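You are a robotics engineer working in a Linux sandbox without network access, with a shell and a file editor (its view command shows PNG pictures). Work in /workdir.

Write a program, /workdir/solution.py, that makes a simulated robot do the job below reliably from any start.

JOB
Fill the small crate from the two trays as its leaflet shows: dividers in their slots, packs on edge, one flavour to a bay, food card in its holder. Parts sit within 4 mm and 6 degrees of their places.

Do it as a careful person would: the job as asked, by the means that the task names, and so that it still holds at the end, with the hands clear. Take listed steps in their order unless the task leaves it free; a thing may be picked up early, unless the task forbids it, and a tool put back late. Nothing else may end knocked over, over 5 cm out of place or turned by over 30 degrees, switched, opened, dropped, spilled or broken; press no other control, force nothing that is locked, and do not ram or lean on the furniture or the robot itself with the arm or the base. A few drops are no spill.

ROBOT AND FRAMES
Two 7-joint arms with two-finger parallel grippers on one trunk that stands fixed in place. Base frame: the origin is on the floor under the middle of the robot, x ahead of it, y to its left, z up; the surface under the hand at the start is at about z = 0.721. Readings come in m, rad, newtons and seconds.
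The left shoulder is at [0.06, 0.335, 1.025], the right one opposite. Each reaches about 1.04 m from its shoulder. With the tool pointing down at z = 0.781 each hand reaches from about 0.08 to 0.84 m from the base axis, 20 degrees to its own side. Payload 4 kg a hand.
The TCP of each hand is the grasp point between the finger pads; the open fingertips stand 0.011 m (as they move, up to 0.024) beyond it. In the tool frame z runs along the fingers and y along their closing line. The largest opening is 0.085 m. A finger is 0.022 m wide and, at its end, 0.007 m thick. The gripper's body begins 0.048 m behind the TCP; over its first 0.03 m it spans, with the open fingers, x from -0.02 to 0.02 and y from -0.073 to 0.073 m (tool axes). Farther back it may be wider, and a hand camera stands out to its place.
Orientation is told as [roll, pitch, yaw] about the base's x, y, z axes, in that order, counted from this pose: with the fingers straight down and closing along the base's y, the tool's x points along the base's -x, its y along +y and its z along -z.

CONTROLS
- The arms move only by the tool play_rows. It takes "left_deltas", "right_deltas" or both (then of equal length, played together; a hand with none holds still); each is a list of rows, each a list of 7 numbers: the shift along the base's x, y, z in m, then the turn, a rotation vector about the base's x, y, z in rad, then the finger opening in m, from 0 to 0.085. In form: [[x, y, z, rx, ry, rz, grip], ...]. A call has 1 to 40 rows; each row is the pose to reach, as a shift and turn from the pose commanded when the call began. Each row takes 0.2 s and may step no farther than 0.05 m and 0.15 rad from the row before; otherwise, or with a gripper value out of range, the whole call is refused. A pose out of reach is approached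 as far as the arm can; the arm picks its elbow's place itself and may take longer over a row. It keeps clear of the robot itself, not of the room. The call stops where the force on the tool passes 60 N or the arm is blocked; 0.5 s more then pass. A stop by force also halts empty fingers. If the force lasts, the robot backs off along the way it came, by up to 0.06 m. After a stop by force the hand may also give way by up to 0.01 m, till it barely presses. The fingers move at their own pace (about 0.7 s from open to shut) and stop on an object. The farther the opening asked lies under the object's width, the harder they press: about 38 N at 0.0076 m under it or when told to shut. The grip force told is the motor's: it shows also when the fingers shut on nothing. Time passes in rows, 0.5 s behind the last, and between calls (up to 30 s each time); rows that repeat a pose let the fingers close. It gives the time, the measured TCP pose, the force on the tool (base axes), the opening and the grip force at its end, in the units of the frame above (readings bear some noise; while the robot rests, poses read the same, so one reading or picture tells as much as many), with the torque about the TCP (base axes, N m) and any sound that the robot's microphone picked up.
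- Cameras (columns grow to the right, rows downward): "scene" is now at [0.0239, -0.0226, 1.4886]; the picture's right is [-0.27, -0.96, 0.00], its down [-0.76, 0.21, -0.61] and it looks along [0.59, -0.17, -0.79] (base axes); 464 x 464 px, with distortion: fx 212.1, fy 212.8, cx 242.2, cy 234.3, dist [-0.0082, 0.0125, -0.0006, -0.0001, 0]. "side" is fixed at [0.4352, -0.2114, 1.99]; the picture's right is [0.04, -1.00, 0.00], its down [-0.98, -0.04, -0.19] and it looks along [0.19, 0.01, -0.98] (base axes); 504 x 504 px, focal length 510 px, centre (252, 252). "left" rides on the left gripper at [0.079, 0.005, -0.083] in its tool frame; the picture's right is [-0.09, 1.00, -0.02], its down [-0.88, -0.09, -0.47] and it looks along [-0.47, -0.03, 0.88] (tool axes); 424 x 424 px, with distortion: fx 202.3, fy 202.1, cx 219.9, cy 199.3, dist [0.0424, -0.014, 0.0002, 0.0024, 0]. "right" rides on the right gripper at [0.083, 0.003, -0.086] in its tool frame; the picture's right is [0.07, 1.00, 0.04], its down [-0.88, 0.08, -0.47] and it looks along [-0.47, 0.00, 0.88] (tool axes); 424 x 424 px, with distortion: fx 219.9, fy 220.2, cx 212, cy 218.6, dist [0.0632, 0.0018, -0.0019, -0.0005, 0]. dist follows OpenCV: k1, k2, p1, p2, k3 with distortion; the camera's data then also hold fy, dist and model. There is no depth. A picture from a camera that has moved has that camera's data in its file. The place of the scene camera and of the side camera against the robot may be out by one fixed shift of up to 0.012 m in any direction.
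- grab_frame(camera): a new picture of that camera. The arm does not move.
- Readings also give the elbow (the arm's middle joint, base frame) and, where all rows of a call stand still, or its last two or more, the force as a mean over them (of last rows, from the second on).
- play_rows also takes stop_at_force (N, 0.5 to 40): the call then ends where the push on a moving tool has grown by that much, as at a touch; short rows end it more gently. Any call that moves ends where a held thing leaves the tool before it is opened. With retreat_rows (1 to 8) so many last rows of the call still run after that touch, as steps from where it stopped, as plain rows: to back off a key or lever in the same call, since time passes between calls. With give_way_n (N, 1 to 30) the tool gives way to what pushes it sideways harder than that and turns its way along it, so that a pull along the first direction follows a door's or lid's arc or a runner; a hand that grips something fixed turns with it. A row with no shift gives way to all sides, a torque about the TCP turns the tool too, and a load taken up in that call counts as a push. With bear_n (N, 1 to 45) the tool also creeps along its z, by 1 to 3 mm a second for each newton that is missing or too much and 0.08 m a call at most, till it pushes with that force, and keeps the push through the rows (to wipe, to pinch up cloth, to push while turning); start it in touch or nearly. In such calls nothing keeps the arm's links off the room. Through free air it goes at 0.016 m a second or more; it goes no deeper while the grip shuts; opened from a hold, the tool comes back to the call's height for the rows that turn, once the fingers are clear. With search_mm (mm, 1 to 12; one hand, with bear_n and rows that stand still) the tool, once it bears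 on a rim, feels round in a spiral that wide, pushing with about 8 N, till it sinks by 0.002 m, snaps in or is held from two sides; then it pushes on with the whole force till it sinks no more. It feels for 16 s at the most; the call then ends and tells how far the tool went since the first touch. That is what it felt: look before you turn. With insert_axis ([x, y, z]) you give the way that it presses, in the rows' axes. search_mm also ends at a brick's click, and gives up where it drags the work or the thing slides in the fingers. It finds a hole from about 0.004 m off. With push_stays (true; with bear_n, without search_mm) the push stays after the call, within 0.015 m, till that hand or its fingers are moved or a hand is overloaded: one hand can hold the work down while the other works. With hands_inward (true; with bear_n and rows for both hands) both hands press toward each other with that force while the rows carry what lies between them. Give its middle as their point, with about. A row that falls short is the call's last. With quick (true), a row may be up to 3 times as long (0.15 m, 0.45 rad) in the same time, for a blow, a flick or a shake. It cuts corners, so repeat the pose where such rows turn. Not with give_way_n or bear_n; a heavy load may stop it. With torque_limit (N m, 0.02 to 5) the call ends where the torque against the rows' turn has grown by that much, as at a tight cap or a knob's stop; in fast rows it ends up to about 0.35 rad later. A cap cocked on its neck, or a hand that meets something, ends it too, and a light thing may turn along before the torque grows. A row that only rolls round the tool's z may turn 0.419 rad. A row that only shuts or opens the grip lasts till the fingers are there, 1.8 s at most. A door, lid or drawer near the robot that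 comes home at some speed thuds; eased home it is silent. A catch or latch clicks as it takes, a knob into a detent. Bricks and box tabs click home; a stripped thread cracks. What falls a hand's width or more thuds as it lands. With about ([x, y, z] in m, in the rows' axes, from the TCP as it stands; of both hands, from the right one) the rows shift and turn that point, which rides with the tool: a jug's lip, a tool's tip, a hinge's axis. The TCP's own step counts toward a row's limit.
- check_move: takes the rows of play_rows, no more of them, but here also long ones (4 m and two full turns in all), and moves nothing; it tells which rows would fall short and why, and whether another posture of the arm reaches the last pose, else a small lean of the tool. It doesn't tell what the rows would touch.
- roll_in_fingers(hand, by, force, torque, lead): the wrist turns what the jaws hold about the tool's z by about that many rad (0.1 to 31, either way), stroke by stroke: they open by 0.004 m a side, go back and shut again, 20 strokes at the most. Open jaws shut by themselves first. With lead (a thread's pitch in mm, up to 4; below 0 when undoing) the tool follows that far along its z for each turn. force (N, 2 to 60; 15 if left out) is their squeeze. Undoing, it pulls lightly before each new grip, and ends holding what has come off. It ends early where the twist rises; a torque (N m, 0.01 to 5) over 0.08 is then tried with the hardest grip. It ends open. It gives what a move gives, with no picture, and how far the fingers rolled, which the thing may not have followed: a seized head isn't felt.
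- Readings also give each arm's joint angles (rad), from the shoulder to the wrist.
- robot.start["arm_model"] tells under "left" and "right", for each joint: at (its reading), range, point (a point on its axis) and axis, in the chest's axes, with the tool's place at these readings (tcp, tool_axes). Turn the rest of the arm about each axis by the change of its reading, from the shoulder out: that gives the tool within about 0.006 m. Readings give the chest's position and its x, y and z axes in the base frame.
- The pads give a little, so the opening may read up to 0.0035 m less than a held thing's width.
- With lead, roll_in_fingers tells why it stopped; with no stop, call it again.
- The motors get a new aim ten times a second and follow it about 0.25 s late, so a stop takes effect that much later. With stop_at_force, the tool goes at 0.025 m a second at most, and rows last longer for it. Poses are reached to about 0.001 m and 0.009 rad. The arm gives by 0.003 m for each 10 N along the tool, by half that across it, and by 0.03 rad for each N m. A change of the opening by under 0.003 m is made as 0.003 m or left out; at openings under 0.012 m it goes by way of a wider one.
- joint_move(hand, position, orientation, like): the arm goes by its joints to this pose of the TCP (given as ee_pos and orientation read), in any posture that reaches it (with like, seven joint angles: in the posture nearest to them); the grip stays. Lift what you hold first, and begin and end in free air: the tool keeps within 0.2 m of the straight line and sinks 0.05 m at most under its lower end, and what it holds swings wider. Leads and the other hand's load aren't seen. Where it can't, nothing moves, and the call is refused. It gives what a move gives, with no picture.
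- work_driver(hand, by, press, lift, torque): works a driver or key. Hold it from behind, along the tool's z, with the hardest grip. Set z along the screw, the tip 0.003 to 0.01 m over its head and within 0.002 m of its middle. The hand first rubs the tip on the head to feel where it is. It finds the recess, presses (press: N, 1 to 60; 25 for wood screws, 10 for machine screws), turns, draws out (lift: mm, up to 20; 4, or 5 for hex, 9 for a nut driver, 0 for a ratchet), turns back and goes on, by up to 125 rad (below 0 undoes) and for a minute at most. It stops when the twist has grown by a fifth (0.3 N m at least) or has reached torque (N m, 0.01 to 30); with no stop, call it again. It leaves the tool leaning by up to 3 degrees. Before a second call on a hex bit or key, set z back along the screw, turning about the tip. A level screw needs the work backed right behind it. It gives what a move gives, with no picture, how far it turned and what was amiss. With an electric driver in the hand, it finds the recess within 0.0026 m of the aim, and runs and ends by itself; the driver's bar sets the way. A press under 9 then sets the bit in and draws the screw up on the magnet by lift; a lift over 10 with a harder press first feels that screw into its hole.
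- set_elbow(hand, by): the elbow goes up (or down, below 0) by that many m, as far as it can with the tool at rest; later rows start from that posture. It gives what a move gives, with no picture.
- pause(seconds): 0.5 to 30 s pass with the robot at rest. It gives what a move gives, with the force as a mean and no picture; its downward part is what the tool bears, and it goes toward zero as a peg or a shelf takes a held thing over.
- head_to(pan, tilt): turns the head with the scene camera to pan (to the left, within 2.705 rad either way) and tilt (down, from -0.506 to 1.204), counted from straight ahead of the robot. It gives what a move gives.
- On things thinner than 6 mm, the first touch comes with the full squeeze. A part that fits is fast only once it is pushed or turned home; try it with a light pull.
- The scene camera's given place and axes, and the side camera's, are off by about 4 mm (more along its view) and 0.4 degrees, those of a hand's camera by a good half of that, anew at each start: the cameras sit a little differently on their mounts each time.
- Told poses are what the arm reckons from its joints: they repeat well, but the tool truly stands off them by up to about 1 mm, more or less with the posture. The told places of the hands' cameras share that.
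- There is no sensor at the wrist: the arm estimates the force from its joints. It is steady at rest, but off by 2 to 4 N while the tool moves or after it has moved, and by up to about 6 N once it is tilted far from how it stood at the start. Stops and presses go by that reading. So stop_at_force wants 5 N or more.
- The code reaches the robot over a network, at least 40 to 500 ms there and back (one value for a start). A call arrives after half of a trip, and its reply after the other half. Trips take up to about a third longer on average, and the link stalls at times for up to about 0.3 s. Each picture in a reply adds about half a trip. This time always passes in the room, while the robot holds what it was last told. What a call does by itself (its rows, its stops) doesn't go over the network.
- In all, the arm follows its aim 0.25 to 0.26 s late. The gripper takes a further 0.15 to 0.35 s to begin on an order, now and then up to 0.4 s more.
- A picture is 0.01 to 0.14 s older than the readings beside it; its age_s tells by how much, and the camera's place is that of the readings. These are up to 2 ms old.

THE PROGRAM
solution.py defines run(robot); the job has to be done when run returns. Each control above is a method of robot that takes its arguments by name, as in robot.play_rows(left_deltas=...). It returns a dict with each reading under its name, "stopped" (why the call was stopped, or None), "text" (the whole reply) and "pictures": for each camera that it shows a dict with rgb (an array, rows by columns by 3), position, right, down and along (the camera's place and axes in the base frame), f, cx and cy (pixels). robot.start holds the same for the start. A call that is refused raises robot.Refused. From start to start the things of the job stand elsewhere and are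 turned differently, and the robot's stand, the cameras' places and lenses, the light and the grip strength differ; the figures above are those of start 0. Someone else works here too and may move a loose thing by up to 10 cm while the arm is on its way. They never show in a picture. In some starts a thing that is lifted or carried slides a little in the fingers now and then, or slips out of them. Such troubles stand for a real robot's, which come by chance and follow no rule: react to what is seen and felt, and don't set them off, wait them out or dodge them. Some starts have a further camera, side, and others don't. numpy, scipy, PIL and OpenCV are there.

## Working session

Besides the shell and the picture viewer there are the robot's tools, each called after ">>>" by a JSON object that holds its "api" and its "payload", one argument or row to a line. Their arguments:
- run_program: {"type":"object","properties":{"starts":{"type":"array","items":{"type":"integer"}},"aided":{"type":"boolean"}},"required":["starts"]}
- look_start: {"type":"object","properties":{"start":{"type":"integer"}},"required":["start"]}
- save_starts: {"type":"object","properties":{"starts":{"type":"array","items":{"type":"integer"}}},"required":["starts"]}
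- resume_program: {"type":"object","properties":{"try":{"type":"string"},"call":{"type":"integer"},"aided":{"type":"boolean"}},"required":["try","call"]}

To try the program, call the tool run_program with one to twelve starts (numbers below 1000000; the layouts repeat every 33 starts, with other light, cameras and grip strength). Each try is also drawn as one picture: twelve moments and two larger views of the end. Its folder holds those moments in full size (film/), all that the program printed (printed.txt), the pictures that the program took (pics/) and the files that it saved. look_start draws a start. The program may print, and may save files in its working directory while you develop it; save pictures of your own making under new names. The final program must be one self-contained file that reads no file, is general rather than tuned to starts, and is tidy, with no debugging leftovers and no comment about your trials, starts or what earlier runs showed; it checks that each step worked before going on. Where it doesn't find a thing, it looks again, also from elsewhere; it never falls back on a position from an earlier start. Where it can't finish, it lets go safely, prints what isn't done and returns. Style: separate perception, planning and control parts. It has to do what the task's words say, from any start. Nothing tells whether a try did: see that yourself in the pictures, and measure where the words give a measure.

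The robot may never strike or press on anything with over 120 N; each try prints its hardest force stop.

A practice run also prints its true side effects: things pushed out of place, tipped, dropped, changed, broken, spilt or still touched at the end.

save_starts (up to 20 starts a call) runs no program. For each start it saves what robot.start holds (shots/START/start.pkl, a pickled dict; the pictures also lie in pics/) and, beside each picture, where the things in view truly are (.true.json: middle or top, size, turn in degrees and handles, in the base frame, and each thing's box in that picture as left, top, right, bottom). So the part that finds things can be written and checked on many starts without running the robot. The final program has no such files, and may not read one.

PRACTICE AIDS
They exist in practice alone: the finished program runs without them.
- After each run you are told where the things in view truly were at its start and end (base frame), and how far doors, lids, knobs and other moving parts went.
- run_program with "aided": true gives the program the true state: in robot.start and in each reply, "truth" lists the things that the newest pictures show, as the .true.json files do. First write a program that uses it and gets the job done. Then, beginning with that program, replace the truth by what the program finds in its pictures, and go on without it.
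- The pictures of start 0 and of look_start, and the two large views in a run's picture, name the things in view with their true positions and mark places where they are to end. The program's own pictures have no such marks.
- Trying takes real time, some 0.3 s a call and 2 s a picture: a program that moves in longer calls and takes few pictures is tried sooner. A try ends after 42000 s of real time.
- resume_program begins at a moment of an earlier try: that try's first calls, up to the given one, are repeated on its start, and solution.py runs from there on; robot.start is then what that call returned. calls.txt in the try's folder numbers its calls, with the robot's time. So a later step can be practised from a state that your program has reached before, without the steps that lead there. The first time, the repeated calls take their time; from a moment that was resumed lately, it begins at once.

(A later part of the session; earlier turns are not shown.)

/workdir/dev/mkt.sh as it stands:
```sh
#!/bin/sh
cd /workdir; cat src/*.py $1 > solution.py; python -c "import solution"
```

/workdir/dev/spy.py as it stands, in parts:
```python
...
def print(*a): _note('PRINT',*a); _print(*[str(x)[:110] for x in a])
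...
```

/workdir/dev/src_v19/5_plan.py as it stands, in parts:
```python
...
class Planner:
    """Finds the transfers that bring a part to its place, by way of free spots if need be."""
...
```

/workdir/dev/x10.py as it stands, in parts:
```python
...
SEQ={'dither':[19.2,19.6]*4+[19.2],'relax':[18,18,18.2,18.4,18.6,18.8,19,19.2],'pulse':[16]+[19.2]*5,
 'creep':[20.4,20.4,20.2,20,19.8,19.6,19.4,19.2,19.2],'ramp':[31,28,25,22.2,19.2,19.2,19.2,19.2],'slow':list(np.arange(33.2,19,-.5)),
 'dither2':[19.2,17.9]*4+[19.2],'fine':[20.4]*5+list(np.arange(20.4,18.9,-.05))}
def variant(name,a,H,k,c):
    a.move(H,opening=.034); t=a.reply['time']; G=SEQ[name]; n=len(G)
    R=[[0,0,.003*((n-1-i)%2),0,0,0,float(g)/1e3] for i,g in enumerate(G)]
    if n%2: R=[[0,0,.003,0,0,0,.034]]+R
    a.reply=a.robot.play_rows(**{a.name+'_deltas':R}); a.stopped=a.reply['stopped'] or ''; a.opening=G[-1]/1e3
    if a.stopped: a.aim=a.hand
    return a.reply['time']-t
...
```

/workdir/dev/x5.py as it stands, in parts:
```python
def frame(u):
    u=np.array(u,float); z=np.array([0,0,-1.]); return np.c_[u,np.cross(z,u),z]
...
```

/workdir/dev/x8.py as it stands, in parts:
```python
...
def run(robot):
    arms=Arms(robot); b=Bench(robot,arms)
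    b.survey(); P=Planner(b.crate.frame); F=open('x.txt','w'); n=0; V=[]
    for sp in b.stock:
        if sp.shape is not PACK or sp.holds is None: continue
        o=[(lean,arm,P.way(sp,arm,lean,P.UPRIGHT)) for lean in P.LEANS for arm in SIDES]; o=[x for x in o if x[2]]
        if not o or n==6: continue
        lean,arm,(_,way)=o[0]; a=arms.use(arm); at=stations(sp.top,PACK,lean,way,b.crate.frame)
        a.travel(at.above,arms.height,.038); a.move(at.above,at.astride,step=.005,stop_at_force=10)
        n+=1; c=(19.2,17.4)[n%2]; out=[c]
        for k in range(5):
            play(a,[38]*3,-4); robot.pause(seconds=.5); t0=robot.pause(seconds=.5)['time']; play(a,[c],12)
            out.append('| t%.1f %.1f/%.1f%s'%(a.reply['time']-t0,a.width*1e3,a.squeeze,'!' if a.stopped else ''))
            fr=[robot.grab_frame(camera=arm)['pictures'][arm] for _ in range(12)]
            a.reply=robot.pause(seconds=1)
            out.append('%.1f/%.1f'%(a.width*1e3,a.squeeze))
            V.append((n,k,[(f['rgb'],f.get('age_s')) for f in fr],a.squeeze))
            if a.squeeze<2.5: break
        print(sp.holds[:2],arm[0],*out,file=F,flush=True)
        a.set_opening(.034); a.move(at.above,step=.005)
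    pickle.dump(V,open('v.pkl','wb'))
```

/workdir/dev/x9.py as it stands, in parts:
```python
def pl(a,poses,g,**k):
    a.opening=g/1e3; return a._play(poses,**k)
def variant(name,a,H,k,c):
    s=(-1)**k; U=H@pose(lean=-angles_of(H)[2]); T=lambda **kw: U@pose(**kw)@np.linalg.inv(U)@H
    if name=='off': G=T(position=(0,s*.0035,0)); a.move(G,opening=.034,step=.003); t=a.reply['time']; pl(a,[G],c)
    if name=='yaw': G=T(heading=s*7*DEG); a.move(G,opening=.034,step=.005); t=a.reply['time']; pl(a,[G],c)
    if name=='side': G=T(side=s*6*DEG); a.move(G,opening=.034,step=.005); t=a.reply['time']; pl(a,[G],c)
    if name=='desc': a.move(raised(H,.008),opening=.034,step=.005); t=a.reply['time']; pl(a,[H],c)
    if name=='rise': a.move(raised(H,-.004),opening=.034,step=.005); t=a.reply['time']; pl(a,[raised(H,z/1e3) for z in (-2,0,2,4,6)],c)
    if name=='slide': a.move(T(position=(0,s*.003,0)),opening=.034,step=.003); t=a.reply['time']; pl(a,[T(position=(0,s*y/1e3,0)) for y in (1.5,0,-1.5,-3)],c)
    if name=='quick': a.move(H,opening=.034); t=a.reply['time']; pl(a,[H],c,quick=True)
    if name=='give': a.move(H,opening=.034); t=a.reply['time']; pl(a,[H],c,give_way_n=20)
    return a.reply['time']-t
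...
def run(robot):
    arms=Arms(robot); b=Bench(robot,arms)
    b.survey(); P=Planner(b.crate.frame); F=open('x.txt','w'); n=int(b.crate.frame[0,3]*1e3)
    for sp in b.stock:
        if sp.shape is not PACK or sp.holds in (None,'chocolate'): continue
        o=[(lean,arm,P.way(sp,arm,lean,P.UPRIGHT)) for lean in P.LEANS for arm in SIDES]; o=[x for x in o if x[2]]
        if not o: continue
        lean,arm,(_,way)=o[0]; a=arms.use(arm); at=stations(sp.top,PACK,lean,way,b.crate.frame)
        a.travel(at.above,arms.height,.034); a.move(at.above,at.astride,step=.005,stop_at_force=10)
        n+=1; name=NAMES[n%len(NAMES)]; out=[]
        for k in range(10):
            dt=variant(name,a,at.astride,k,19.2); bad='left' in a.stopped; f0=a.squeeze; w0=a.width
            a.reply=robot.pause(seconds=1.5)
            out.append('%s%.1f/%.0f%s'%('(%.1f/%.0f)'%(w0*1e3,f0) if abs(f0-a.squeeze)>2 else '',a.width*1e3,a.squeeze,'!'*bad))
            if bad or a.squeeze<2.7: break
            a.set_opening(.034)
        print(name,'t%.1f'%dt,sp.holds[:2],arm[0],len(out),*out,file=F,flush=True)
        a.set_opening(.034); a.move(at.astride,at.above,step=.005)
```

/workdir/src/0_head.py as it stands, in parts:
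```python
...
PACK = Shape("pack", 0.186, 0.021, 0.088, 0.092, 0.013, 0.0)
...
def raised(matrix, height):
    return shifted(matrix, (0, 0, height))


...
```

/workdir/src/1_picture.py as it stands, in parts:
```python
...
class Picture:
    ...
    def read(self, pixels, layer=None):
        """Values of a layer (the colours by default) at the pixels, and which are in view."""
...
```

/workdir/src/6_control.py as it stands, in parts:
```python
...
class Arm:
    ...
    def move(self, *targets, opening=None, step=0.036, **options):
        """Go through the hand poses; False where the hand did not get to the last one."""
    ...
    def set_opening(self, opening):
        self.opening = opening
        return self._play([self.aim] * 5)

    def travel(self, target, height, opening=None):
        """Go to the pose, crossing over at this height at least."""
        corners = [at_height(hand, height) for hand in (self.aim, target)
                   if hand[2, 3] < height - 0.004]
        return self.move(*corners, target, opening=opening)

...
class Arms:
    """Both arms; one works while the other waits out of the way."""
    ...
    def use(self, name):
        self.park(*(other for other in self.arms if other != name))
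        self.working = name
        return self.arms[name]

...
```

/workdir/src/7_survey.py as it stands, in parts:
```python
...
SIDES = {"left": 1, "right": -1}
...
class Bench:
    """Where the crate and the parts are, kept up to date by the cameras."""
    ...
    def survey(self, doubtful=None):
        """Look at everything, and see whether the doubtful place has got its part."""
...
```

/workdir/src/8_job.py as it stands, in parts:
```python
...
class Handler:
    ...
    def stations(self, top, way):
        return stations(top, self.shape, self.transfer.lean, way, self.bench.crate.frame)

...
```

```bash
cd /workdir && python - <<'E'
s=open('dev/x9.py').read()
a=s.index('def variant'); b=s.index('def run')
s=s[:a]+'''def variant(name,a,H,k,c):
    t=a.reply['time']; pl(a,[H],name)
    return a.reply['time']-t
NAMES=[19.55,18.85,18.7,18.55,17.85]
'''+s[b:].replace('range(10)','range(16)').replace("            a.set_opening(.034)\n","            pl(a,[a.aim],34)\n")
open('dev/x11.py','w').write(s)
E
dev/mkt.sh dev/x11.py
```

```text
(no output)
```

>>> {"api": "run_program", "payload": {
  "starts": [134,137,120],
  "aided": true
}}

```text
start 134: the program ran to its end; ended at 727 s after 409 calls; force stops 0; side effects: order strawberry broken; order pandan broken; order strawberry broken; order pandan broken; picture: runs/039_start134/film.png
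truly, at the start (base frame, m): small blue crate middle [0.684, 0.119, 0.769], turned -83.0 degrees; card divider middle [0.516, 0.209, 0.756], turned -83.0 degrees; card divider middle [0.541, -0.006, 0.756], turned 97.0 degrees; card divider middle [0.487, 0.205, 0.756], turned -83.0 degrees; card divider middle [0.512, -0.009, 0.756], turned 97.0 degrees; food card middle [0.471, 0.095, 0.76], turned 97.0 degrees; vanilla tray pack middle [0.446, 0.439, 0.767], turned -83.0 degrees; strawberry tray pack middle [0.486, 0.444, 0.767], turned -83.0 degrees; pandan tray pack middle [0.526, 0.448, 0.767], turned -83.0 degrees; chocolate tray pack middle [0.566, 0.453, 0.767], turned -83.0 degrees; strawberry tray pack middle [0.605, 0.457, 0.767], turned -83.0 degrees; orange tray pack middle [0.645, 0.462, 0.767], turned -83.0 degrees; vanilla tray pack middle [0.685, 0.467, 0.767], turned 97.0 degrees; pandan tray pack middle [0.725, 0.471, 0.767], turned 97.0 degrees; chocolate tray pack middle [0.644, -0.241, 0.767], turned 100.0 degrees; pandan tray pack middle [0.605, -0.249, 0.767], turned -78.0 degrees
truly, at the end (base frame, m): small blue crate middle [0.684, 0.119, 0.769], turned -83.0 degrees; card divider middle [0.516, 0.209, 0.756], turned -83.0 degrees; card divider middle [0.541, -0.006, 0.756], turned 97.0 degrees; card divider middle [0.487, 0.205, 0.756], turned -83.0 degrees; card divider middle [0.512, -0.009, 0.756], turned 97.0 degrees; food card middle [0.471, 0.095, 0.76], turned 97.0 degrees; vanilla tray pack middle [0.446, 0.438, 0.767], turned -83.0 degrees; strawberry tray pack middle [0.486, 0.444, 0.767], turned -83.0 degrees; pandan tray pack middle [0.526, 0.448, 0.767], turned -84.0 degrees; chocolate tray pack middle [0.566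, 0.453, 0.767], turned -83.0 degrees; strawberry tray pack middle [0.605, 0.458, 0.767], turned -83.0 degrees; orange tray pack middle [0.645, 0.461, 0.767], turned -84.0 degrees; vanilla tray pack middle [0.685, 0.466, 0.767], turned 97.0 degrees; pandan tray pack middle [0.724, 0.472, 0.767], turned 97.0 degrees; chocolate tray pack middle [0.644, -0.241, 0.767], turned 100.0 degrees; pandan tray pack middle [0.605, -0.249, 0.767], turned -79.0 degrees

start 137: the program ran to its end; ended at 800 s after 395 calls; force stops 0; side effects: order strawberry broken; order orange broken; order strawberry broken; order vanilla broken; picture: runs/039_start137/film.png
truly, at the start (base frame, m): small blue crate middle [0.7, 0.029, 0.779], turned -84.0 degrees; card divider middle [0.526, 0.133, 0.766], turned -82.0 degrees; card divider middle [0.554, -0.081, 0.766], turned 98.0 degrees; card divider middle [0.497, 0.129, 0.766], turned -82.0 degrees; card divider middle [0.525, -0.085, 0.766], turned 98.0 degrees; food card middle [0.475, 0.021, 0.77], turned 98.0 degrees; vanilla tray pack middle [0.451, 0.368, 0.777], turned -82.0 degrees; strawberry tray pack middle [0.491, 0.373, 0.777], turned -82.0 degrees; pandan tray pack middle [0.53, 0.379, 0.777], turned -82.0 degrees; chocolate tray pack middle [0.57, 0.385, 0.777], turned -82.0 degrees; strawberry tray pack middle [0.61, 0.39, 0.777], turned -82.0 degrees; orange tray pack middle [0.649, 0.396, 0.777], turned -82.0 degrees; vanilla tray pack middle [0.614, -0.321, 0.777], turned 98.0 degrees; pandan tray pack middle [0.728, 0.407, 0.777], turned 98.0 degrees; chocolate tray pack middle [0.733, -0.305, 0.777], turned 97.0 degrees; pandan tray pack middle [0.689, 0.401, 0.777], turned 98.0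 degrees
truly, at the end (base frame, m): small blue crate middle [0.7, 0.029, 0.779], turned -84.0 degrees; card divider middle [0.526, 0.133, 0.766], turned -82.0 degrees; card divider middle [0.554, -0.081, 0.766], turned 98.0 degrees; card divider middle [0.497, 0.129, 0.766], turned -82.0 degrees; card divider middle [0.525, -0.085, 0.766], turned 98.0 degrees; food card middle [0.475, 0.021, 0.77], turned 98.0 degrees; vanilla tray pack middle [0.451, 0.367, 0.777], turned -82.0 degrees; strawberry tray pack middle [0.49, 0.373, 0.777], turned -82.0 degrees; pandan tray pack middle [0.53, 0.379, 0.777], turned -82.0 degrees; chocolate tray pack middle [0.57, 0.384, 0.777], turned -82.0 degrees; strawberry tray pack middle [0.609, 0.39, 0.777], turned -82.0 degrees; orange tray pack middle [0.649, 0.396, 0.777], turned -82.0 degrees; vanilla tray pack middle [0.615, -0.321, 0.777], turned 98.0 degrees; pandan tray pack middle [0.728, 0.407, 0.777], turned 98.0 degrees; chocolate tray pack middle [0.733, -0.305, 0.777], turned 97.0 degrees; pandan tray pack middle [0.688, 0.4, 0.777], turned 98.0 degrees

start 120: the program ran to its end; ended at 707 s after 355 calls; force stops 0; side effects: order orange broken; order strawberry broken; order vanilla broken; picture: runs/039_start120/film.png
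truly, at the start (base frame, m): small blue crate middle [0.756, -0.208, 0.76], turned -100.0 degrees; card divider middle [0.62, -0.075, 0.747], turned -100.0 degrees; card divider middle [0.583, -0.288, 0.747], turned 80.0 degrees; card divider middle [0.592, -0.07, 0.747], turned -100.0 degrees; card divider middle [0.555, -0.283, 0.747], turned 80.0 degrees; food card middle [0.537, -0.164, 0.751], turned 80.0 degrees; vanilla tray pack middle [0.635, 0.249, 0.758], turned -108.0 degrees; strawberry tray pack middle [0.673, 0.237, 0.758], turned -108.0 degrees; pandan tray pack middle [0.711, 0.225, 0.758], turned -108.0 degrees; chocolate tray pack middle [0.749, 0.212, 0.758], turned -108.0 degrees; strawberry tray pack middle [0.788, 0.2, 0.758], turned -108.0 degrees; orange tray pack middle [0.826, 0.188, 0.758], turned -108.0 degrees; vanilla tray pack middle [0.512, -0.502, 0.758], turned -101.0 degrees; pandan tray pack middle [0.902, 0.162, 0.758], turned 72.0 degrees; chocolate tray pack middle [0.629, -0.528, 0.758], turned -103.0 degrees; pandan tray pack middle [0.59, -0.52, 0.758], turned -103.0 degrees
truly, at the end (base frame, m): small blue crate middle [0.756, -0.208, 0.76], turned -100.0 degrees; card divider middle [0.62, -0.075, 0.747], turned -100.0 degrees; card divider middle [0.583, -0.288, 0.747], turned 80.0 degrees; card divider middle [0.592, -0.07, 0.747], turned -100.0 degrees; card divider middle [0.555, -0.283, 0.747], turned 80.0 degrees; food card middle [0.537, -0.164, 0.751], turned 80.0 degrees; vanilla tray pack middle [0.635, 0.25, 0.758], turned -108.0 degrees; strawberry tray pack middle [0.673, 0.237, 0.758], turned -108.0 degrees; pandan tray pack middle [0.711, 0.225, 0.758], turned -108.0 degrees; chocolate tray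 pack middle [0.749, 0.212, 0.758], turned -108.0 degrees; strawberry tray pack middle [0.787, 0.2, 0.758], turned -108.0 degrees; orange tray pack middle [0.825, 0.188, 0.758], turned -108.0 degrees; vanilla tray pack middle [0.512, -0.502, 0.758], turned -101.0 degrees; pandan tray pack middle [0.901, 0.162, 0.758], turned 72.0 degrees; chocolate tray pack middle [0.629, -0.528, 0.758], turned -103.0 degrees; pandan tray pack middle [0.59, -0.519, 0.758], turned -103.0 degrees
```

```bash
cd /workdir && grep . runs/039*/x.txt | sed 's/runs.039_start\(...\).x.txt:\([0-9.]*\) t[0-9.]*/\2 \1/' | sort
```

```text
17.85 120 va r 16 19.1/10 19.7/8 19.1/9 19.1/9 19.1/10 19.1/9 19.1/8 19.1/10 19.7/6 19.1/10 19.7/6 19.1/8 19.1/9 19.7/6 19.1/8 19.1/8
17.85 134 va l 16 19.6/10 19.6/9 19.6/9 20.0/8 20.0/8 20.0/8 20.0/8 20.0/8 20.0/8 20.0/8 20.0/8 20.0/8 20.0/8 20.0/9 20.0/8 20.0/7
17.85 134 va l 16 20.0/11 20.0/11 20.0/11 20.0/9 20.0/10 20.0/8 20.0/8 20.0/10 20.0/9 20.0/8 20.0/11 20.0/9 20.0/10 20.0/8 20.0/11 20.0/9
17.85 134 va r 16 20.0/9 19.6/10 19.6/9 19.6/8 19.6/8 19.6/8 19.6/8 19.6/8 19.6/8 19.6/8 19.6/8 19.6/8 19.6/8 19.6/8 19.6/8 19.6/8
17.85 137 or r 11 19.8/8 19.5/8 19.5/8 19.5/9 19.2/9 19.2/8 19.2/10 19.2/6 19.2/9 19.2/6 18.2/0!
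17.85 137 pa l 16 19.5/10 19.5/10 19.8/9 19.8/9 19.8/9 19.8/9 19.8/9 19.8/8 19.8/9 19.8/8 19.8/8 19.8/9 19.8/9 19.8/8 19.8/9 19.8/9
17.85 137 va l 8 19.5/9 19.2/9 19.2/6 19.2/8 19.2/6 19.2/9 19.2/6 18.2/2!
18.55 120 pa l 10 20.0/8 20.0/8 20.0/6 19.7/9 20.0/6 19.7/9 20.0/6 19.7/9 20.0/5 19.1/2!
18.55 120 va r 12 20.3/8 20.3/8 20.0/9 20.0/9 20.0/9 20.0/10 20.0/9 20.0/9 20.0/9 20.0/9 20.0/9 (13.9/22)18.8/0
18.55 134 or l 16 20.4/7 20.4/8 20.0/9 20.0/9 20.0/8 20.0/9 20.0/10 20.0/10 20.4/6 20.0/7 20.0/9 20.0/9 20.4/5 20.0/8 20.0/8 20.0/8
18.55 134 pa r 1 (18.4/11)18.4/0
18.55 137 or l 3 19.5/8 19.8/5 18.9/1!
18.55 137 va r 16 19.8/10 19.8/10 20.5/6 19.8/8 19.8/10 19.8/8 19.8/10 19.8/10 19.8/9 19.8/9 19.8/9 19.8/9 19.8/10 19.8/10 19.8/8 19.8/10
18.7 120 st l 16 20.3/9 20.0/8 20.0/9 20.0/9 20.0/9 20.0/9 20.0/8 20.0/10 20.0/9 20.0/9 20.0/9 20.3/8 20.0/9 20.3/8 20.0/9 20.0/9
18.7 120 st r 9 20.3/6 20.3/8 20.0/9 20.0/9 20.0/9 20.0/6 20.0/9 20.0/6 (19.7/13)18.3/0
18.7 134 or r 16 20.4/6 20.0/9 20.4/6 20.0/9 20.4/6 20.0/9 20.4/6 20.0/9 20.4/6 20.0/9 20.4/5 20.0/8 20.4/5 20.0/9 20.4/5 20.0/10
18.7 134 st l 2 20.0/8 (19.6/9)18.4/0
18.7 137 st l 3 20.5/7 19.8/8 (19.8/9)18.9/0
18.7 137 st r 8 19.8/10 19.8/10 20.5/6 19.8/8 19.8/9 20.5/6 19.8/9 (19.5/16)18.9/0
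18.85 120 pa r 12 20.3/5 20.0/8 20.3/5 20.0/9 20.3/6 20.0/9 20.3/6 20.0/8 20.3/6 20.0/9 20.3/6 19.7/3!
18.85 120 va l 16 20.3/9 20.0/9 20.3/6 20.0/8 20.3/6 20.3/8 20.0/9 20.3/5 20.0/9 20.3/5 20.0/9 20.3/6 20.3/8 20.0/9 20.3/8 20.0/9
18.85 134 or r 2 20.4/5 19.6/3!
18.85 134 pa l 4 20.4/6 20.0/8 20.4/6 19.2/0!
18.85 137 pa l 3 19.8/8 20.5/6 19.5/2!
18.85 137 va r 2 20.5/6 (19.8/9)18.9/0
19.55 120 or r 1 20.0/0!
19.55 134 pa l 16 20.8/4 20.8/4 20.4/4 20.4/4 20.4/4 20.4/4 20.4/4 20.4/4 20.4/4 20.4/4 20.4/4 20.4/4 20.4/4 20.4/4 20.8/4 20.8/4
19.55 134 st l 1 (18.0/28)19.6/0
19.55 137 pa l 16 20.8/4 20.5/4 20.5/4 20.5/4 20.5/4 20.5/4 20.5/4 20.5/5 20.5/4 20.5/4 20.5/4 20.5/5 20.5/4 20.5/4 20.5/4 20.5/4
19.55 137 st l 16 20.5/4 20.5/4 20.5/4 20.5/4 20.5/5 20.5/5 20.5/5 20.5/4 20.5/5 20.5/4 20.5/4 20.5/4 20.5/4 20.5/5 20.5/5 20.5/4
```

```bash
cd /workdir && python - <<'E'
s=open('dev/x10.py').read()
a=s.index('SEQ='); b=s.index('def variant')
s=s[:a]+'''SEQ={'A':[19.2]+[20]*5,'B':[19.2]*2+[20]*4,'C':[18.3]+[19.3]*5,'D':[18.3]*2+[19.3]*4,'E':[18.3,18.3,18.7,19.1,19.5,19.9,20.1,20.1]}
'''+s[b:].replace('range(10)','range(12)')
open('dev/x12.py','w').write(s)
E
dev/mkt.sh dev/x12.py
cat > dev/xs.sh <<'E'
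#!/bin/sh
cd /workdir; grep . runs/$1*/x.txt | sed 's/runs.[0-9]*_start\([0-9]*\).x.txt:\([^ ]*\) t[0-9.]*/\2 \1/' | sort
E
chmod +x dev/xs.sh
```

```text
(no output)
```

>>> {"api": "run_program", "payload": {
  "starts": [134,137],
  "aided": true
}}

```text
start 134: the program ran to its end; ended at 869 s after 427 calls; force stops 0; side effects: order pandan broken; picture: runs/040_start134/film.png
truly, at the start (base frame, m): small blue crate middle [0.684, 0.119, 0.769], turned -83.0 degrees; card divider middle [0.516, 0.209, 0.756], turned -83.0 degrees; card divider middle [0.541, -0.006, 0.756], turned 97.0 degrees; card divider middle [0.487, 0.205, 0.756], turned -83.0 degrees; card divider middle [0.512, -0.009, 0.756], turned 97.0 degrees; food card middle [0.471, 0.095, 0.76], turned 97.0 degrees; vanilla tray pack middle [0.446, 0.439, 0.767], turned -83.0 degrees; strawberry tray pack middle [0.486, 0.444, 0.767], turned -83.0 degrees; pandan tray pack middle [0.526, 0.448, 0.767], turned -83.0 degrees; chocolate tray pack middle [0.566, 0.453, 0.767], turned -83.0 degrees; strawberry tray pack middle [0.605, 0.457, 0.767], turned -83.0 degrees; orange tray pack middle [0.645, 0.462, 0.767], turned -83.0 degrees; vanilla tray pack middle [0.685, 0.467, 0.767], turned 97.0 degrees; pandan tray pack middle [0.725, 0.471, 0.767], turned 97.0 degrees; chocolate tray pack middle [0.644, -0.241, 0.767], turned 100.0 degrees; pandan tray pack middle [0.605, -0.249, 0.767], turned -78.0 degrees
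truly, at the end (base frame, m): small blue crate middle [0.684, 0.119, 0.769], turned -83.0 degrees; card divider middle [0.516, 0.209, 0.756], turned -83.0 degrees; card divider middle [0.541, -0.006, 0.756], turned 97.0 degrees; card divider middle [0.487, 0.205, 0.756], turned -83.0 degrees; card divider middle [0.512, -0.009, 0.756], turned 97.0 degrees; food card middle [0.471, 0.095, 0.76], turned 97.0 degrees; vanilla tray pack middle [0.447, 0.439, 0.767], turned -84.0 degrees; strawberry tray pack middle [0.487, 0.443, 0.767], turned -84.0 degrees; pandan tray pack middle [0.527, 0.448, 0.767], turned -83.0 degrees; chocolate tray pack middle [0.567, 0.453, 0.767], turned -83.0 degrees; strawberry tray pack middle [0.606, 0.458, 0.767], turned -83.0 degrees; orange tray pack middle [0.646, 0.463, 0.767], turned -83.0 degrees; vanilla tray pack middle [0.685, 0.467, 0.767], turned 96.0 degrees; pandan tray pack middle [0.725, 0.471, 0.767], turned 96.0 degrees; chocolate tray pack middle [0.644, -0.241, 0.767], turned 100.0 degrees; pandan tray pack middle [0.605, -0.249, 0.767], turned -79.0 degrees

start 137: the program ran to its end; ended at 1155 s after 521 calls; force stops 0; side effects: order orange broken; picture: runs/040_start137/film.png
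truly, at the start (base frame, m): small blue crate middle [0.7, 0.029, 0.779], turned -84.0 degrees; card divider middle [0.526, 0.133, 0.766], turned -82.0 degrees; card divider middle [0.554, -0.081, 0.766], turned 98.0 degrees; card divider middle [0.497, 0.129, 0.766], turned -82.0 degrees; card divider middle [0.525, -0.085, 0.766], turned 98.0 degrees; food card middle [0.475, 0.021, 0.77], turned 98.0 degrees; vanilla tray pack middle [0.451, 0.368, 0.777], turned -82.0 degrees; strawberry tray pack middle [0.491, 0.373, 0.777], turned -82.0 degrees; pandan tray pack middle [0.53, 0.379, 0.777], turned -82.0 degrees; chocolate tray pack middle [0.57, 0.385, 0.777], turned -82.0 degrees; strawberry tray pack middle [0.61, 0.39, 0.777], turned -82.0 degrees; orange tray pack middle [0.649, 0.396, 0.777], turned -82.0 degrees; vanilla tray pack middle [0.614, -0.321, 0.777], turned 98.0 degrees; pandan tray pack middle [0.728, 0.407, 0.777], turned 98.0 degrees; chocolate tray pack middle [0.733, -0.305, 0.777], turned 97.0 degrees; pandan tray pack middle [0.689, 0.401, 0.777], turned 98.0 degrees
truly, at the end (base frame, m): small blue crate middle [0.7, 0.029, 0.779], turned -84.0 degrees; card divider middle [0.526, 0.133, 0.766], turned -82.0 degrees; card divider middle [0.554, -0.081, 0.766], turned 98.0 degrees; card divider middle [0.497, 0.129, 0.766], turned -82.0 degrees; card divider middle [0.525, -0.085, 0.766], turned 98.0 degrees; food card middle [0.475, 0.021, 0.77], turned 98.0 degrees; vanilla tray pack middle [0.452, 0.368, 0.777], turned -82.0 degrees; strawberry tray pack middle [0.491, 0.373, 0.777], turned -82.0 degrees; pandan tray pack middle [0.531, 0.38, 0.777], turned -82.0 degrees; chocolate tray pack middle [0.571, 0.385, 0.777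], turned -82.0 degrees; strawberry tray pack middle [0.61, 0.39, 0.777], turned -82.0 degrees; orange tray pack middle [0.649, 0.396, 0.777], turned -82.0 degrees; vanilla tray pack middle [0.614, -0.321, 0.777], turned 98.0 degrees; pandan tray pack middle [0.729, 0.407, 0.777], turned 98.0 degrees; chocolate tray pack middle [0.734, -0.305, 0.777], turned 97.0 degrees; pandan tray pack middle [0.689, 0.402, 0.777], turned 98.0 degrees
```

```bash
cd /workdir && dev/xs.sh 040
```

```text
A 134 pa l 1 20.8/2
A 134 st l 12 20.8/3 20.8/4 20.8/4 20.8/4 20.8/5 20.4/4 20.4/4 20.8/4 20.8/4 20.4/4 20.8/4 20.4/4
A 137 pa l 1 20.8/2
A 137 st l 12 20.8/4 20.8/4 20.5/4 20.5/4 20.5/4 20.5/4 20.5/4 20.5/4 20.5/4 20.5/4 20.5/4 20.5/4
B 134 or r 12 20.8/4 20.8/4 20.8/4 20.8/4 20.8/3 20.8/5 20.8/4 20.8/4 20.8/4 20.8/4 20.8/3 20.8/4
B 134 pa l 12 20.8/4 20.8/4 20.4/4 20.8/4 20.4/4 20.4/4 20.4/3 20.4/4 20.8/4 20.4/4 20.4/4 20.8/4
B 137 pa l 12 20.5/5 20.5/5 20.5/5 20.5/5 20.5/4 20.5/4 20.5/5 20.5/4 20.5/5 20.5/4 20.5/5 20.5/4
B 137 va r 12 20.8/4 20.8/4 20.8/4 20.5/4 20.5/4 20.5/4 20.5/4 20.5/4 20.5/4 20.5/4 20.5/4 20.5/4
C 134 or r 1 19.2/0
C 134 st l 1 18.8/1
C 137 st l 12 20.5/4 19.8/5 20.5/4 19.8/4 20.5/4 19.8/5 20.5/5 20.5/4 20.5/5 20.5/5 20.5/4 20.5/4
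C 137 st r 12 20.5/7 20.5/5 20.5/5 20.5/5 20.5/5 20.5/5 20.5/4 20.5/4 20.5/5 20.5/4 20.5/4 20.5/5
D 134 or l 4 20.0/4 20.0/3 19.6/4 20.0/2
D 134 pa r 5 20.4/4 20.4/4 20.4/7 20.4/7 19.2/0
D 137 or l 7 20.5/5 20.5/5 19.8/6 20.5/5 19.8/8 19.8/5 19.5/0
D 137 va r 3 19.8/4 19.8/3 19.8/2
E 134 va l 12 20.4/6 20.4/8 20.4/6 20.4/7 20.4/5 20.4/7 20.4/6 20.4/8 20.4/6 20.4/7 20.4/8 20.4/5
E 134 va l 12 20.4/6 20.4/8 20.4/8 20.4/6 20.4/7 20.4/5 20.4/8 20.4/8 20.4/7 20.4/7 20.4/7 20.4/7
E 134 va r 12 20.4/7 20.4/7 20.4/6 20.4/8 20.0/10 20.4/6 20.0/8 20.4/7 20.4/6 20.0/7 20.4/6 20.0/10
E 137 or r 12 20.5/7 20.5/6 19.8/8 19.8/6 20.5/5 19.8/7 19.5/9 19.5/5 19.8/5 19.8/5 19.8/4 19.8/4
E 137 pa l 12 20.5/6 20.5/7 19.8/8 20.5/6 20.5/8 20.5/8 19.8/8 19.8/10 20.5/6 19.8/8 20.5/7 20.5/7
E 137 va l 12 20.5/8 20.5/6 19.8/7 20.5/6 20.5/5 19.8/8 20.5/5 19.8/7 19.5/10 19.5/6 19.8/5 19.8/5
```

```bash
cd /workdir && python - <<'E'
import numpy as np,collections
for r in ('039_start134','039_start137','039_start120'):
    L=[l.split() for l in open(f'runs/{r}/calls.txt')]
    d=[round(float(L[i][1])-float(L[i-1][1]),1) for i in range(2,len(L)-1) if L[i+1][3]=='pause' and L[i][3]=='play_rows']
    p=np.mean([float(L[i][1])-float(L[i-1][1]) for i in range(2,len(L)) if L[i][3]=='pause'])
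    print(r,'lat %.2f'%(p-1.5),sorted(collections.Counter(d).items()))
s=open('dev/x9.py').read()
a=s.index('def variant'); b=s.index('def run')
s=s[:a]+'''SEQ={'F':[17.6,17.6,18.2,18.8,19.4,20,20.2,20.2],'G':[17.4,17.8,18.2,18.6,19,19.4,19.8,20.1],'H':[17.2,17.7,18.2,18.7,19.2,19.7,20,20]}
def variant(name,a,H,k,c):
    G=SEQ[name]; n=len(G); a.move(raised(H,.0003*n),opening=.034); t=a.reply['time']
    R=[[0,0,-.0003*(i+1),0,0,0,float(g)/1e3] for i,g in enumerate(G)]
    a.reply=a.robot.play_rows(**{a.name+'_deltas':R}); a.stopped=a.reply['stopped'] or ''; a.opening=G[-1]/1e3
    a.aim=a.hand if a.stopped else raised(a.aim,-.0003*n); dt=a.reply['time']-t
    if k<2 and not a.stopped:
        if a.move(raised(H,.012),step=.012):
            a.robot.pause(seconds=10); a.move(H,step=.005,stop_at_force=8)
    return dt
NAMES=list(SEQ)
'''+s[b:].replace('range(10)',"range(2 if sp.holds=='chocolate' else 8)").replace("sp.holds in (None,'chocolate')","sp.holds is None").replace('<2.7','<2')
open('dev/x13.py','w').write(s)
E
dev/mkt.sh dev/x13.py
```

```text
039_start134 lat 0.56 [(1.0, 3), (1.1, 26), (1.2, 47), (1.3, 9), (1.4, 15), (1.5, 1), (1.6, 1), (1.8, 1), (2.0, 1), (2.2, 1), (2.3, 1)]
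039_start137 lat 0.79 [(1.3, 10), (1.4, 64), (1.5, 3), (1.6, 16), (1.7, 1), (1.8, 4), (2.4, 3), (2.7, 1)]
039_start120 lat 0.75 [(1.1, 3), (1.3, 19), (1.4, 22), (1.5, 18), (1.6, 19), (1.7, 4), (1.8, 1), (1.9, 2), (2.3, 2), (2.4, 1), (2.5, 1)]
```

>>> {"api": "run_program", "payload": {
  "starts": [134,137,120,118],
  "aided": true
}}

```text
start 134: the program ran to its end; ended at 1006 s after 374 calls; force stops 0; side effects: order pandan broken; picture: runs/041_start134/film.png
truly, at the start (base frame, m): small blue crate middle [0.684, 0.119, 0.769], turned -83.0 degrees; card divider middle [0.516, 0.209, 0.756], turned -83.0 degrees; card divider middle [0.541, -0.006, 0.756], turned 97.0 degrees; card divider middle [0.487, 0.205, 0.756], turned -83.0 degrees; card divider middle [0.512, -0.009, 0.756], turned 97.0 degrees; food card middle [0.471, 0.095, 0.76], turned 97.0 degrees; vanilla tray pack middle [0.446, 0.439, 0.767], turned -83.0 degrees; strawberry tray pack middle [0.486, 0.444, 0.767], turned -83.0 degrees; pandan tray pack middle [0.526, 0.448, 0.767], turned -83.0 degrees; chocolate tray pack middle [0.566, 0.453, 0.767], turned -83.0 degrees; strawberry tray pack middle [0.605, 0.457, 0.767], turned -83.0 degrees; orange tray pack middle [0.645, 0.462, 0.767], turned -83.0 degrees; vanilla tray pack middle [0.685, 0.467, 0.767], turned 97.0 degrees; pandan tray pack middle [0.725, 0.471, 0.767], turned 97.0 degrees; chocolate tray pack middle [0.644, -0.241, 0.767], turned 100.0 degrees; pandan tray pack middle [0.605, -0.249, 0.767], turned -78.0 degrees
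truly, at the end (base frame, m): small blue crate middle [0.684, 0.119, 0.769], turned -83.0 degrees; card divider middle [0.516, 0.209, 0.756], turned -83.0 degrees; card divider middle [0.541, -0.006, 0.756], turned 97.0 degrees; card divider middle [0.487, 0.205, 0.756], turned -83.0 degrees; card divider middle [0.512, -0.009, 0.756], turned 97.0 degrees; food card middle [0.471, 0.095, 0.76], turned 97.0 degrees; vanilla tray pack middle [0.448, 0.439, 0.767], turned -84.0 degrees; strawberry tray pack middle [0.486, 0.444, 0.767], turned -83.0 degrees; pandan tray pack middle [0.527, 0.448, 0.767], turned -83.0 degrees; chocolate tray pack middle [0.566, 0.453, 0.767], turned -83.0 degrees; strawberry tray pack middle [0.606, 0.458, 0.767], turned -83.0 degrees; orange tray pack middle [0.645, 0.462, 0.767], turned -83.0 degrees; vanilla tray pack middle [0.686, 0.467, 0.767], turned 97.0 degrees; pandan tray pack middle [0.725, 0.471, 0.767], turned 97.0 degrees; chocolate tray pack middle [0.644, -0.241, 0.767], turned 101.0 degrees; pandan tray pack middle [0.606, -0.249, 0.767], turned -79.0 degrees

start 137: the program ran to its end; ended at 1407 s after 501 calls; force stops 0; side effects: none; picture: runs/041_start137/film.png
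truly, at the start (base frame, m): small blue crate middle [0.7, 0.029, 0.779], turned -84.0 degrees; card divider middle [0.526, 0.133, 0.766], turned -82.0 degrees; card divider middle [0.554, -0.081, 0.766], turned 98.0 degrees; card divider middle [0.497, 0.129, 0.766], turned -82.0 degrees; card divider middle [0.525, -0.085, 0.766], turned 98.0 degrees; food card middle [0.475, 0.021, 0.77], turned 98.0 degrees; vanilla tray pack middle [0.451, 0.368, 0.777], turned -82.0 degrees; strawberry tray pack middle [0.491, 0.373, 0.777], turned -82.0 degrees; pandan tray pack middle [0.53, 0.379, 0.777], turned -82.0 degrees; chocolate tray pack middle [0.57, 0.385, 0.777], turned -82.0 degrees; strawberry tray pack middle [0.61, 0.39, 0.777], turned -82.0 degrees; orange tray pack middle [0.649, 0.396, 0.777], turned -82.0 degrees; vanilla tray pack middle [0.614, -0.321, 0.777], turned 98.0 degrees; pandan tray pack middle [0.728, 0.407, 0.777], turned 98.0 degrees; chocolate tray pack middle [0.733, -0.305, 0.777], turned 97.0 degrees; pandan tray pack middle [0.689, 0.401, 0.777], turned 98.0 degrees
truly, at the end (base frame, m): small blue crate middle [0.7, 0.029, 0.779], turned -84.0 degrees; card divider middle [0.526, 0.133, 0.766], turned -82.0 degrees; card divider middle [0.554, -0.081, 0.766], turned 98.0 degrees; card divider middle [0.497, 0.129, 0.766], turned -82.0 degrees; card divider middle [0.525, -0.085, 0.766], turned 98.0 degrees; food card middle [0.475, 0.021, 0.77], turned 98.0 degrees; vanilla tray pack middle [0.452, 0.368, 0.777], turned -82.0 degrees; strawberry tray pack middle [0.491, 0.374, 0.777], turned -82.0 degrees; pandan tray pack middle [0.53, 0.379, 0.777], turned -82.0 degrees; chocolate tray pack middle [0.571, 0.384, 0.777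], turned -82.0 degrees; strawberry tray pack middle [0.609, 0.39, 0.777], turned -82.0 degrees; orange tray pack middle [0.649, 0.396, 0.777], turned -81.0 degrees; vanilla tray pack middle [0.615, -0.321, 0.777], turned 98.0 degrees; pandan tray pack middle [0.728, 0.408, 0.777], turned 98.0 degrees; chocolate tray pack middle [0.734, -0.305, 0.777], turned 97.0 degrees; pandan tray pack middle [0.689, 0.401, 0.777], turned 98.0 degrees

start 120: the program ran to its end; ended at 844 s after 294 calls; force stops 0; side effects: order orange broken; picture: runs/041_start120/film.png
truly, at the start (base frame, m): small blue crate middle [0.756, -0.208, 0.76], turned -100.0 degrees; card divider middle [0.62, -0.075, 0.747], turned -100.0 degrees; card divider middle [0.583, -0.288, 0.747], turned 80.0 degrees; card divider middle [0.592, -0.07, 0.747], turned -100.0 degrees; card divider middle [0.555, -0.283, 0.747], turned 80.0 degrees; food card middle [0.537, -0.164, 0.751], turned 80.0 degrees; vanilla tray pack middle [0.635, 0.249, 0.758], turned -108.0 degrees; strawberry tray pack middle [0.673, 0.237, 0.758], turned -108.0 degrees; pandan tray pack middle [0.711, 0.225, 0.758], turned -108.0 degrees; chocolate tray pack middle [0.749, 0.212, 0.758], turned -108.0 degrees; strawberry tray pack middle [0.788, 0.2, 0.758], turned -108.0 degrees; orange tray pack middle [0.826, 0.188, 0.758], turned -108.0 degrees; vanilla tray pack middle [0.512, -0.502, 0.758], turned -101.0 degrees; pandan tray pack middle [0.902, 0.162, 0.758], turned 72.0 degrees; chocolate tray pack middle [0.629, -0.528, 0.758], turned -103.0 degrees; pandan tray pack middle [0.59, -0.52, 0.758], turned -103.0 degrees
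truly, at the end (base frame, m): small blue crate middle [0.756, -0.208, 0.76], turned -100.0 degrees; card divider middle [0.62, -0.075, 0.747], turned -100.0 degrees; card divider middle [0.583, -0.288, 0.747], turned 80.0 degrees; card divider middle [0.592, -0.07, 0.747], turned -100.0 degrees; card divider middle [0.555, -0.283, 0.747], turned 80.0 degrees; food card middle [0.537, -0.164, 0.751], turned 80.0 degrees; vanilla tray pack middle [0.635, 0.25, 0.758], turned -108.0 degrees; strawberry tray pack middle [0.673, 0.237, 0.758], turned -108.0 degrees; pandan tray pack middle [0.711, 0.225, 0.758], turned -108.0 degrees; chocolate tray pack middle [0.75, 0.213, 0.758], turned -108.0 degrees; strawberry tray pack middle [0.788, 0.2, 0.758], turned -108.0 degrees; orange tray pack middle [0.826, 0.188, 0.758], turned -108.0 degrees; vanilla tray pack middle [0.513, -0.502, 0.758], turned -101.0 degrees; pandan tray pack middle [0.902, 0.162, 0.758], turned 72.0 degrees; chocolate tray pack middle [0.629, -0.529, 0.758], turned -103.0 degrees; pandan tray pack middle [0.591, -0.52, 0.758], turned -103.0 degrees

start 118: the program ran to its end; ended at 808 s after 283 calls; force stops 0; side effects: order strawberry broken; picture: runs/041_start118/film.png
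truly, at the start (base frame, m): small blue crate middle [0.766, -0.211, 0.762], turned -99.0 degrees; card divider middle [0.628, -0.08, 0.749], turned -99.0 degrees; card divider middle [0.594, -0.293, 0.749], turned 81.0 degrees; card divider middle [0.6, -0.075, 0.749], turned -99.0 degrees; card divider middle [0.566, -0.288, 0.749], turned 81.0 degrees; food card middle [0.564, -0.169, 0.753], turned 83.0 degrees; vanilla tray pack middle [0.624, 0.171, 0.76], turned -99.0 degrees; strawberry tray pack middle [0.664, 0.164, 0.76], turned -99.0 degrees; pandan tray pack middle [0.703, 0.158, 0.76], turned -99.0 degrees; chocolate tray pack middle [0.743, 0.151, 0.76], turned -99.0 degrees; strawberry tray pack middle [0.782, 0.145, 0.76], turned -99.0 degrees; orange tray pack middle [0.822, 0.138, 0.76], turned -99.0 degrees; vanilla tray pack middle [0.861, 0.131, 0.76], turned 81.0 degrees; pandan tray pack middle [0.9, 0.125, 0.76], turned 81.0 degrees; chocolate tray pack middle [0.543, -0.529, 0.76], turned 83.0 degrees; pandan tray pack middle [0.742, -0.552, 0.76], turned 83.0 degrees
truly, at the end (base frame, m): small blue crate middle [0.766, -0.211, 0.762], turned -99.0 degrees; card divider middle [0.628, -0.08, 0.749], turned -99.0 degrees; card divider middle [0.594, -0.293, 0.749], turned 81.0 degrees; card divider middle [0.6, -0.075, 0.749], turned -99.0 degrees; card divider middle [0.566, -0.288, 0.749], turned 81.0 degrees; food card middle [0.564, -0.169, 0.753], turned 83.0 degrees; vanilla tray pack middle [0.626, 0.171, 0.76], turned -100.0 degrees; strawberry tray pack middle [0.666, 0.165, 0.76], turned -99.0 degrees; pandan tray pack middle [0.705, 0.158, 0.76], turned -99.0 degrees; chocolate tray pack middle [0.744, 0.152, 0.76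], turned -99.0 degrees; strawberry tray pack middle [0.783, 0.144, 0.76], turned -99.0 degrees; orange tray pack middle [0.822, 0.138, 0.76], turned -99.0 degrees; vanilla tray pack middle [0.862, 0.131, 0.76], turned 81.0 degrees; pandan tray pack middle [0.901, 0.124, 0.76], turned 81.0 degrees; chocolate tray pack middle [0.545, -0.529, 0.76], turned 83.0 degrees; pandan tray pack middle [0.743, -0.553, 0.76], turned 83.0 degrees
```

```bash
cd /workdir && dev/xs.sh 041; cut -d' ' -f2 runs/041_start134/x.txt | tr '\n' ' '
```

```text
F 118 ch r 2 21.2/19 21.2/20
F 118 ch r 2 21.2/20 21.2/20
F 118 pa l 7 19.6/7 19.2/8 18.9/8 19.2/6 18.9/9 18.9/6 21.2/0
F 120 ch r 2 21.2/19 21.2/19
F 120 st l 3 20.3/3 20.0/4 20.3/0
F 120 va r 1 20.0/0
F 134 pa l 8 19.6/9 19.6/8 19.6/8 19.6/8 19.6/8 19.6/8 19.6/8 19.6/8
F 134 pa r 6 19.6/9 19.6/8 19.6/8 19.6/8 19.6/8 20.4/0
F 134 st l 1 19.6/0
F 134 st l 1 20.0/0!
F 134 va r 1 20.0/0
F 137 ch r 2 21.1/20 21.1/20
F 137 pa l 5 18.9/11 19.2/6 19.2/8 19.2/10 19.5/1
F 137 st l 1 19.2/0!
F 137 st l 8 18.9/10 19.2/6 19.2/10 18.9/10 19.2/6 18.9/10 19.2/6 18.9/9
F 137 va r 8 19.8/11 19.8/9 19.5/11 19.5/3 19.2/7 19.2/9 19.2/8 19.2/10
G 118 ch r 2 21.2/20 21.2/21
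G 118 or r 1 19.6/0
G 118 or r 1 21.2/0
G 118 va l 1 20.4/1!
G 120 or r 5 19.1/11 19.1/11 19.1/9 19.1/9 18.3/0
G 120 pa l 8 19.7/3 18.8/10 19.1/6 18.8/9 18.8/10 18.8/9 18.8/9 18.8/9
G 120 st r 8 19.7/3 19.1/6 18.8/9 18.8/8 18.8/8 18.8/10 18.8/9 18.8/9
G 134 ch r 2 21.2/19 21.2/19
G 134 or l 8 20.0/3 19.2/11 19.2/8 19.2/8 19.2/8 19.2/8 19.2/8 19.2/7
G 134 or r 1 20.0/0
G 134 pa l 8 19.2/11 19.2/9 19.2/8 19.2/9 19.2/8 19.2/8 19.2/8 19.2/8
G 137 or l 8 19.2/9 19.2/8 19.2/8 19.2/8 19.2/8 19.2/9 19.2/9 19.2/9
G 137 or r 5 18.9/10 18.9/6 18.9/9 18.9/6 18.9/0
G 137 pa l 8 19.5/3 18.9/6 18.9/9 19.2/6 18.9/8 19.2/6 18.9/8 19.2/6
G 137 va r 8 18.9/11 19.2/9 19.2/10 18.9/10 19.2/10 19.2/10 18.9/11 18.9/10
H 118 pa r 3 19.6/10 18.9/12 19.6/0
H 118 st l 7 18.9/10 18.9/6 18.9/8 18.9/5 18.9/7 18.9/9 20.4/0
H 118 st r 1 19.2/0
H 118 va r 8 19.6/11 19.6/9 19.6/2 18.9/9 18.9/9 18.9/6 18.9/8 18.9/9
H 120 ch l 2 21.2/21 21.2/20
H 120 pa r 1 19.1/1
H 120 va l 1 19.7/1!
H 120 va r 8 19.7/3 19.1/6 19.1/8 19.1/8 19.1/8 18.8/8 18.8/9 18.8/8
H 134 ch l 2 21.2/20 21.2/19
H 134 ch r 2 21.2/20 21.2/20
H 134 or r 2 19.6/9 19.6/0
H 134 va l 1 20.0/1!
H 134 va l 8 20.0/11 19.6/4 19.6/6 19.2/7 19.2/8 19.2/8 19.2/8 19.2/8
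H 137 ch l 2 21.1/21 21.1/17
H 137 ch r 2 21.1/21 21.1/21
H 137 pa l 6 19.5/10 19.8/9 19.5/4 19.2/7 19.2/8 19.8/0
H 137 st r 8 19.8/3 19.2/3 18.9/6 18.2/9 18.9/6 18.9/5 18.9/4 18.2/9
H 137 va l 8 19.5/8 19.5/9 19.5/8 19.2/8 19.2/8 19.2/8 19.2/9 19.2/8
t2.5 t3.6 t2.6 t2.6 t4.0 t2.8 t3.1 t2.8 t3.6 t3.8 t3.2 t2.6 t2.6 t3.4 
```

```bash
cd /workdir && cat > dev/x14.py <<'E'

SEQ={'E':(1.5,[18.3,18.3,18.7,19.1,19.5,19.9,20.1,20.1]),'J':(0,[18.3,19.5,19.5]),'K':(0,[19.2,20.2,20.2])}
def close(a,s,G):
    t=a.reply['time']; R=[[0,0,s*1e-3*((len(G)-1-i)%2),0,0,0,float(g)/1e3] for i,g in enumerate(G)]
    a.reply=a.robot.play_rows(**{a.name+'_deltas':R}); a.stopped=a.reply['stopped'] or ''; a.opening=G[-1]/1e3
    if a.stopped: a.aim=a.hand
    return a.reply['time']-t
NAMES=list(SEQ)
def run(robot):
    arms=Arms(robot); b=Bench(robot,arms); F=open('x.txt','w')
    a=arms.arms['left']; o=[]
    for s in (.4,.6,.9,1.1,1.5,2.1):
        close(a,0,[34]); o.append('%.1f:%.1f'%(s,close(a,s,SEQ['E'][1])))
    print('step t0',*o,file=F)
    b.survey(); P=Planner(b.crate.frame); n=int(b.crate.frame[0,3]*1e3)
    for sp in b.stock:
        if sp.shape is not PACK or sp.holds in (None,'chocolate'): continue
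        o=[(lean,arm,P.way(sp,arm,lean,P.UPRIGHT)) for lean in P.LEANS for arm in SIDES]; o=[x for x in o if x[2]]
        if not o: continue
        lean,arm,(_,way)=o[0]; a=arms.use(arm); at=stations(sp.top,PACK,lean,way,b.crate.frame)
        a.travel(at.above,arms.height,.034); a.move(at.above,at.astride,step=.005,stop_at_force=10)
        n+=1; name=NAMES[n%len(NAMES)]; out=[]; H=at.astride
        for k in range(8):
            dt=close(a,*SEQ[name]); bad='left' in a.stopped
            if k==0 and not bad and a.move(raised(H,.012),step=.012):
                robot.pause(seconds=6); a.move(H,step=.005,stop_at_force=8)
            a.reply=robot.pause(seconds=1.5)
            out.append('%.1f/%.0f%s'%(a.width*1e3,a.squeeze,'!'*bad) if k==0 or bad or a.squeeze<2 else '%.0f'%a.squeeze)
            if bad or a.squeeze<2: break
            close(a,0,[34])
        print(name,'t%.1f'%dt,sp.holds[:2],arm[0],*out,file=F,flush=True)
        a.set_opening(.034); a.move(at.astride,at.above,step=.005)
E
dev/mkt.sh dev/x14.py
```

```text
(no output)
```

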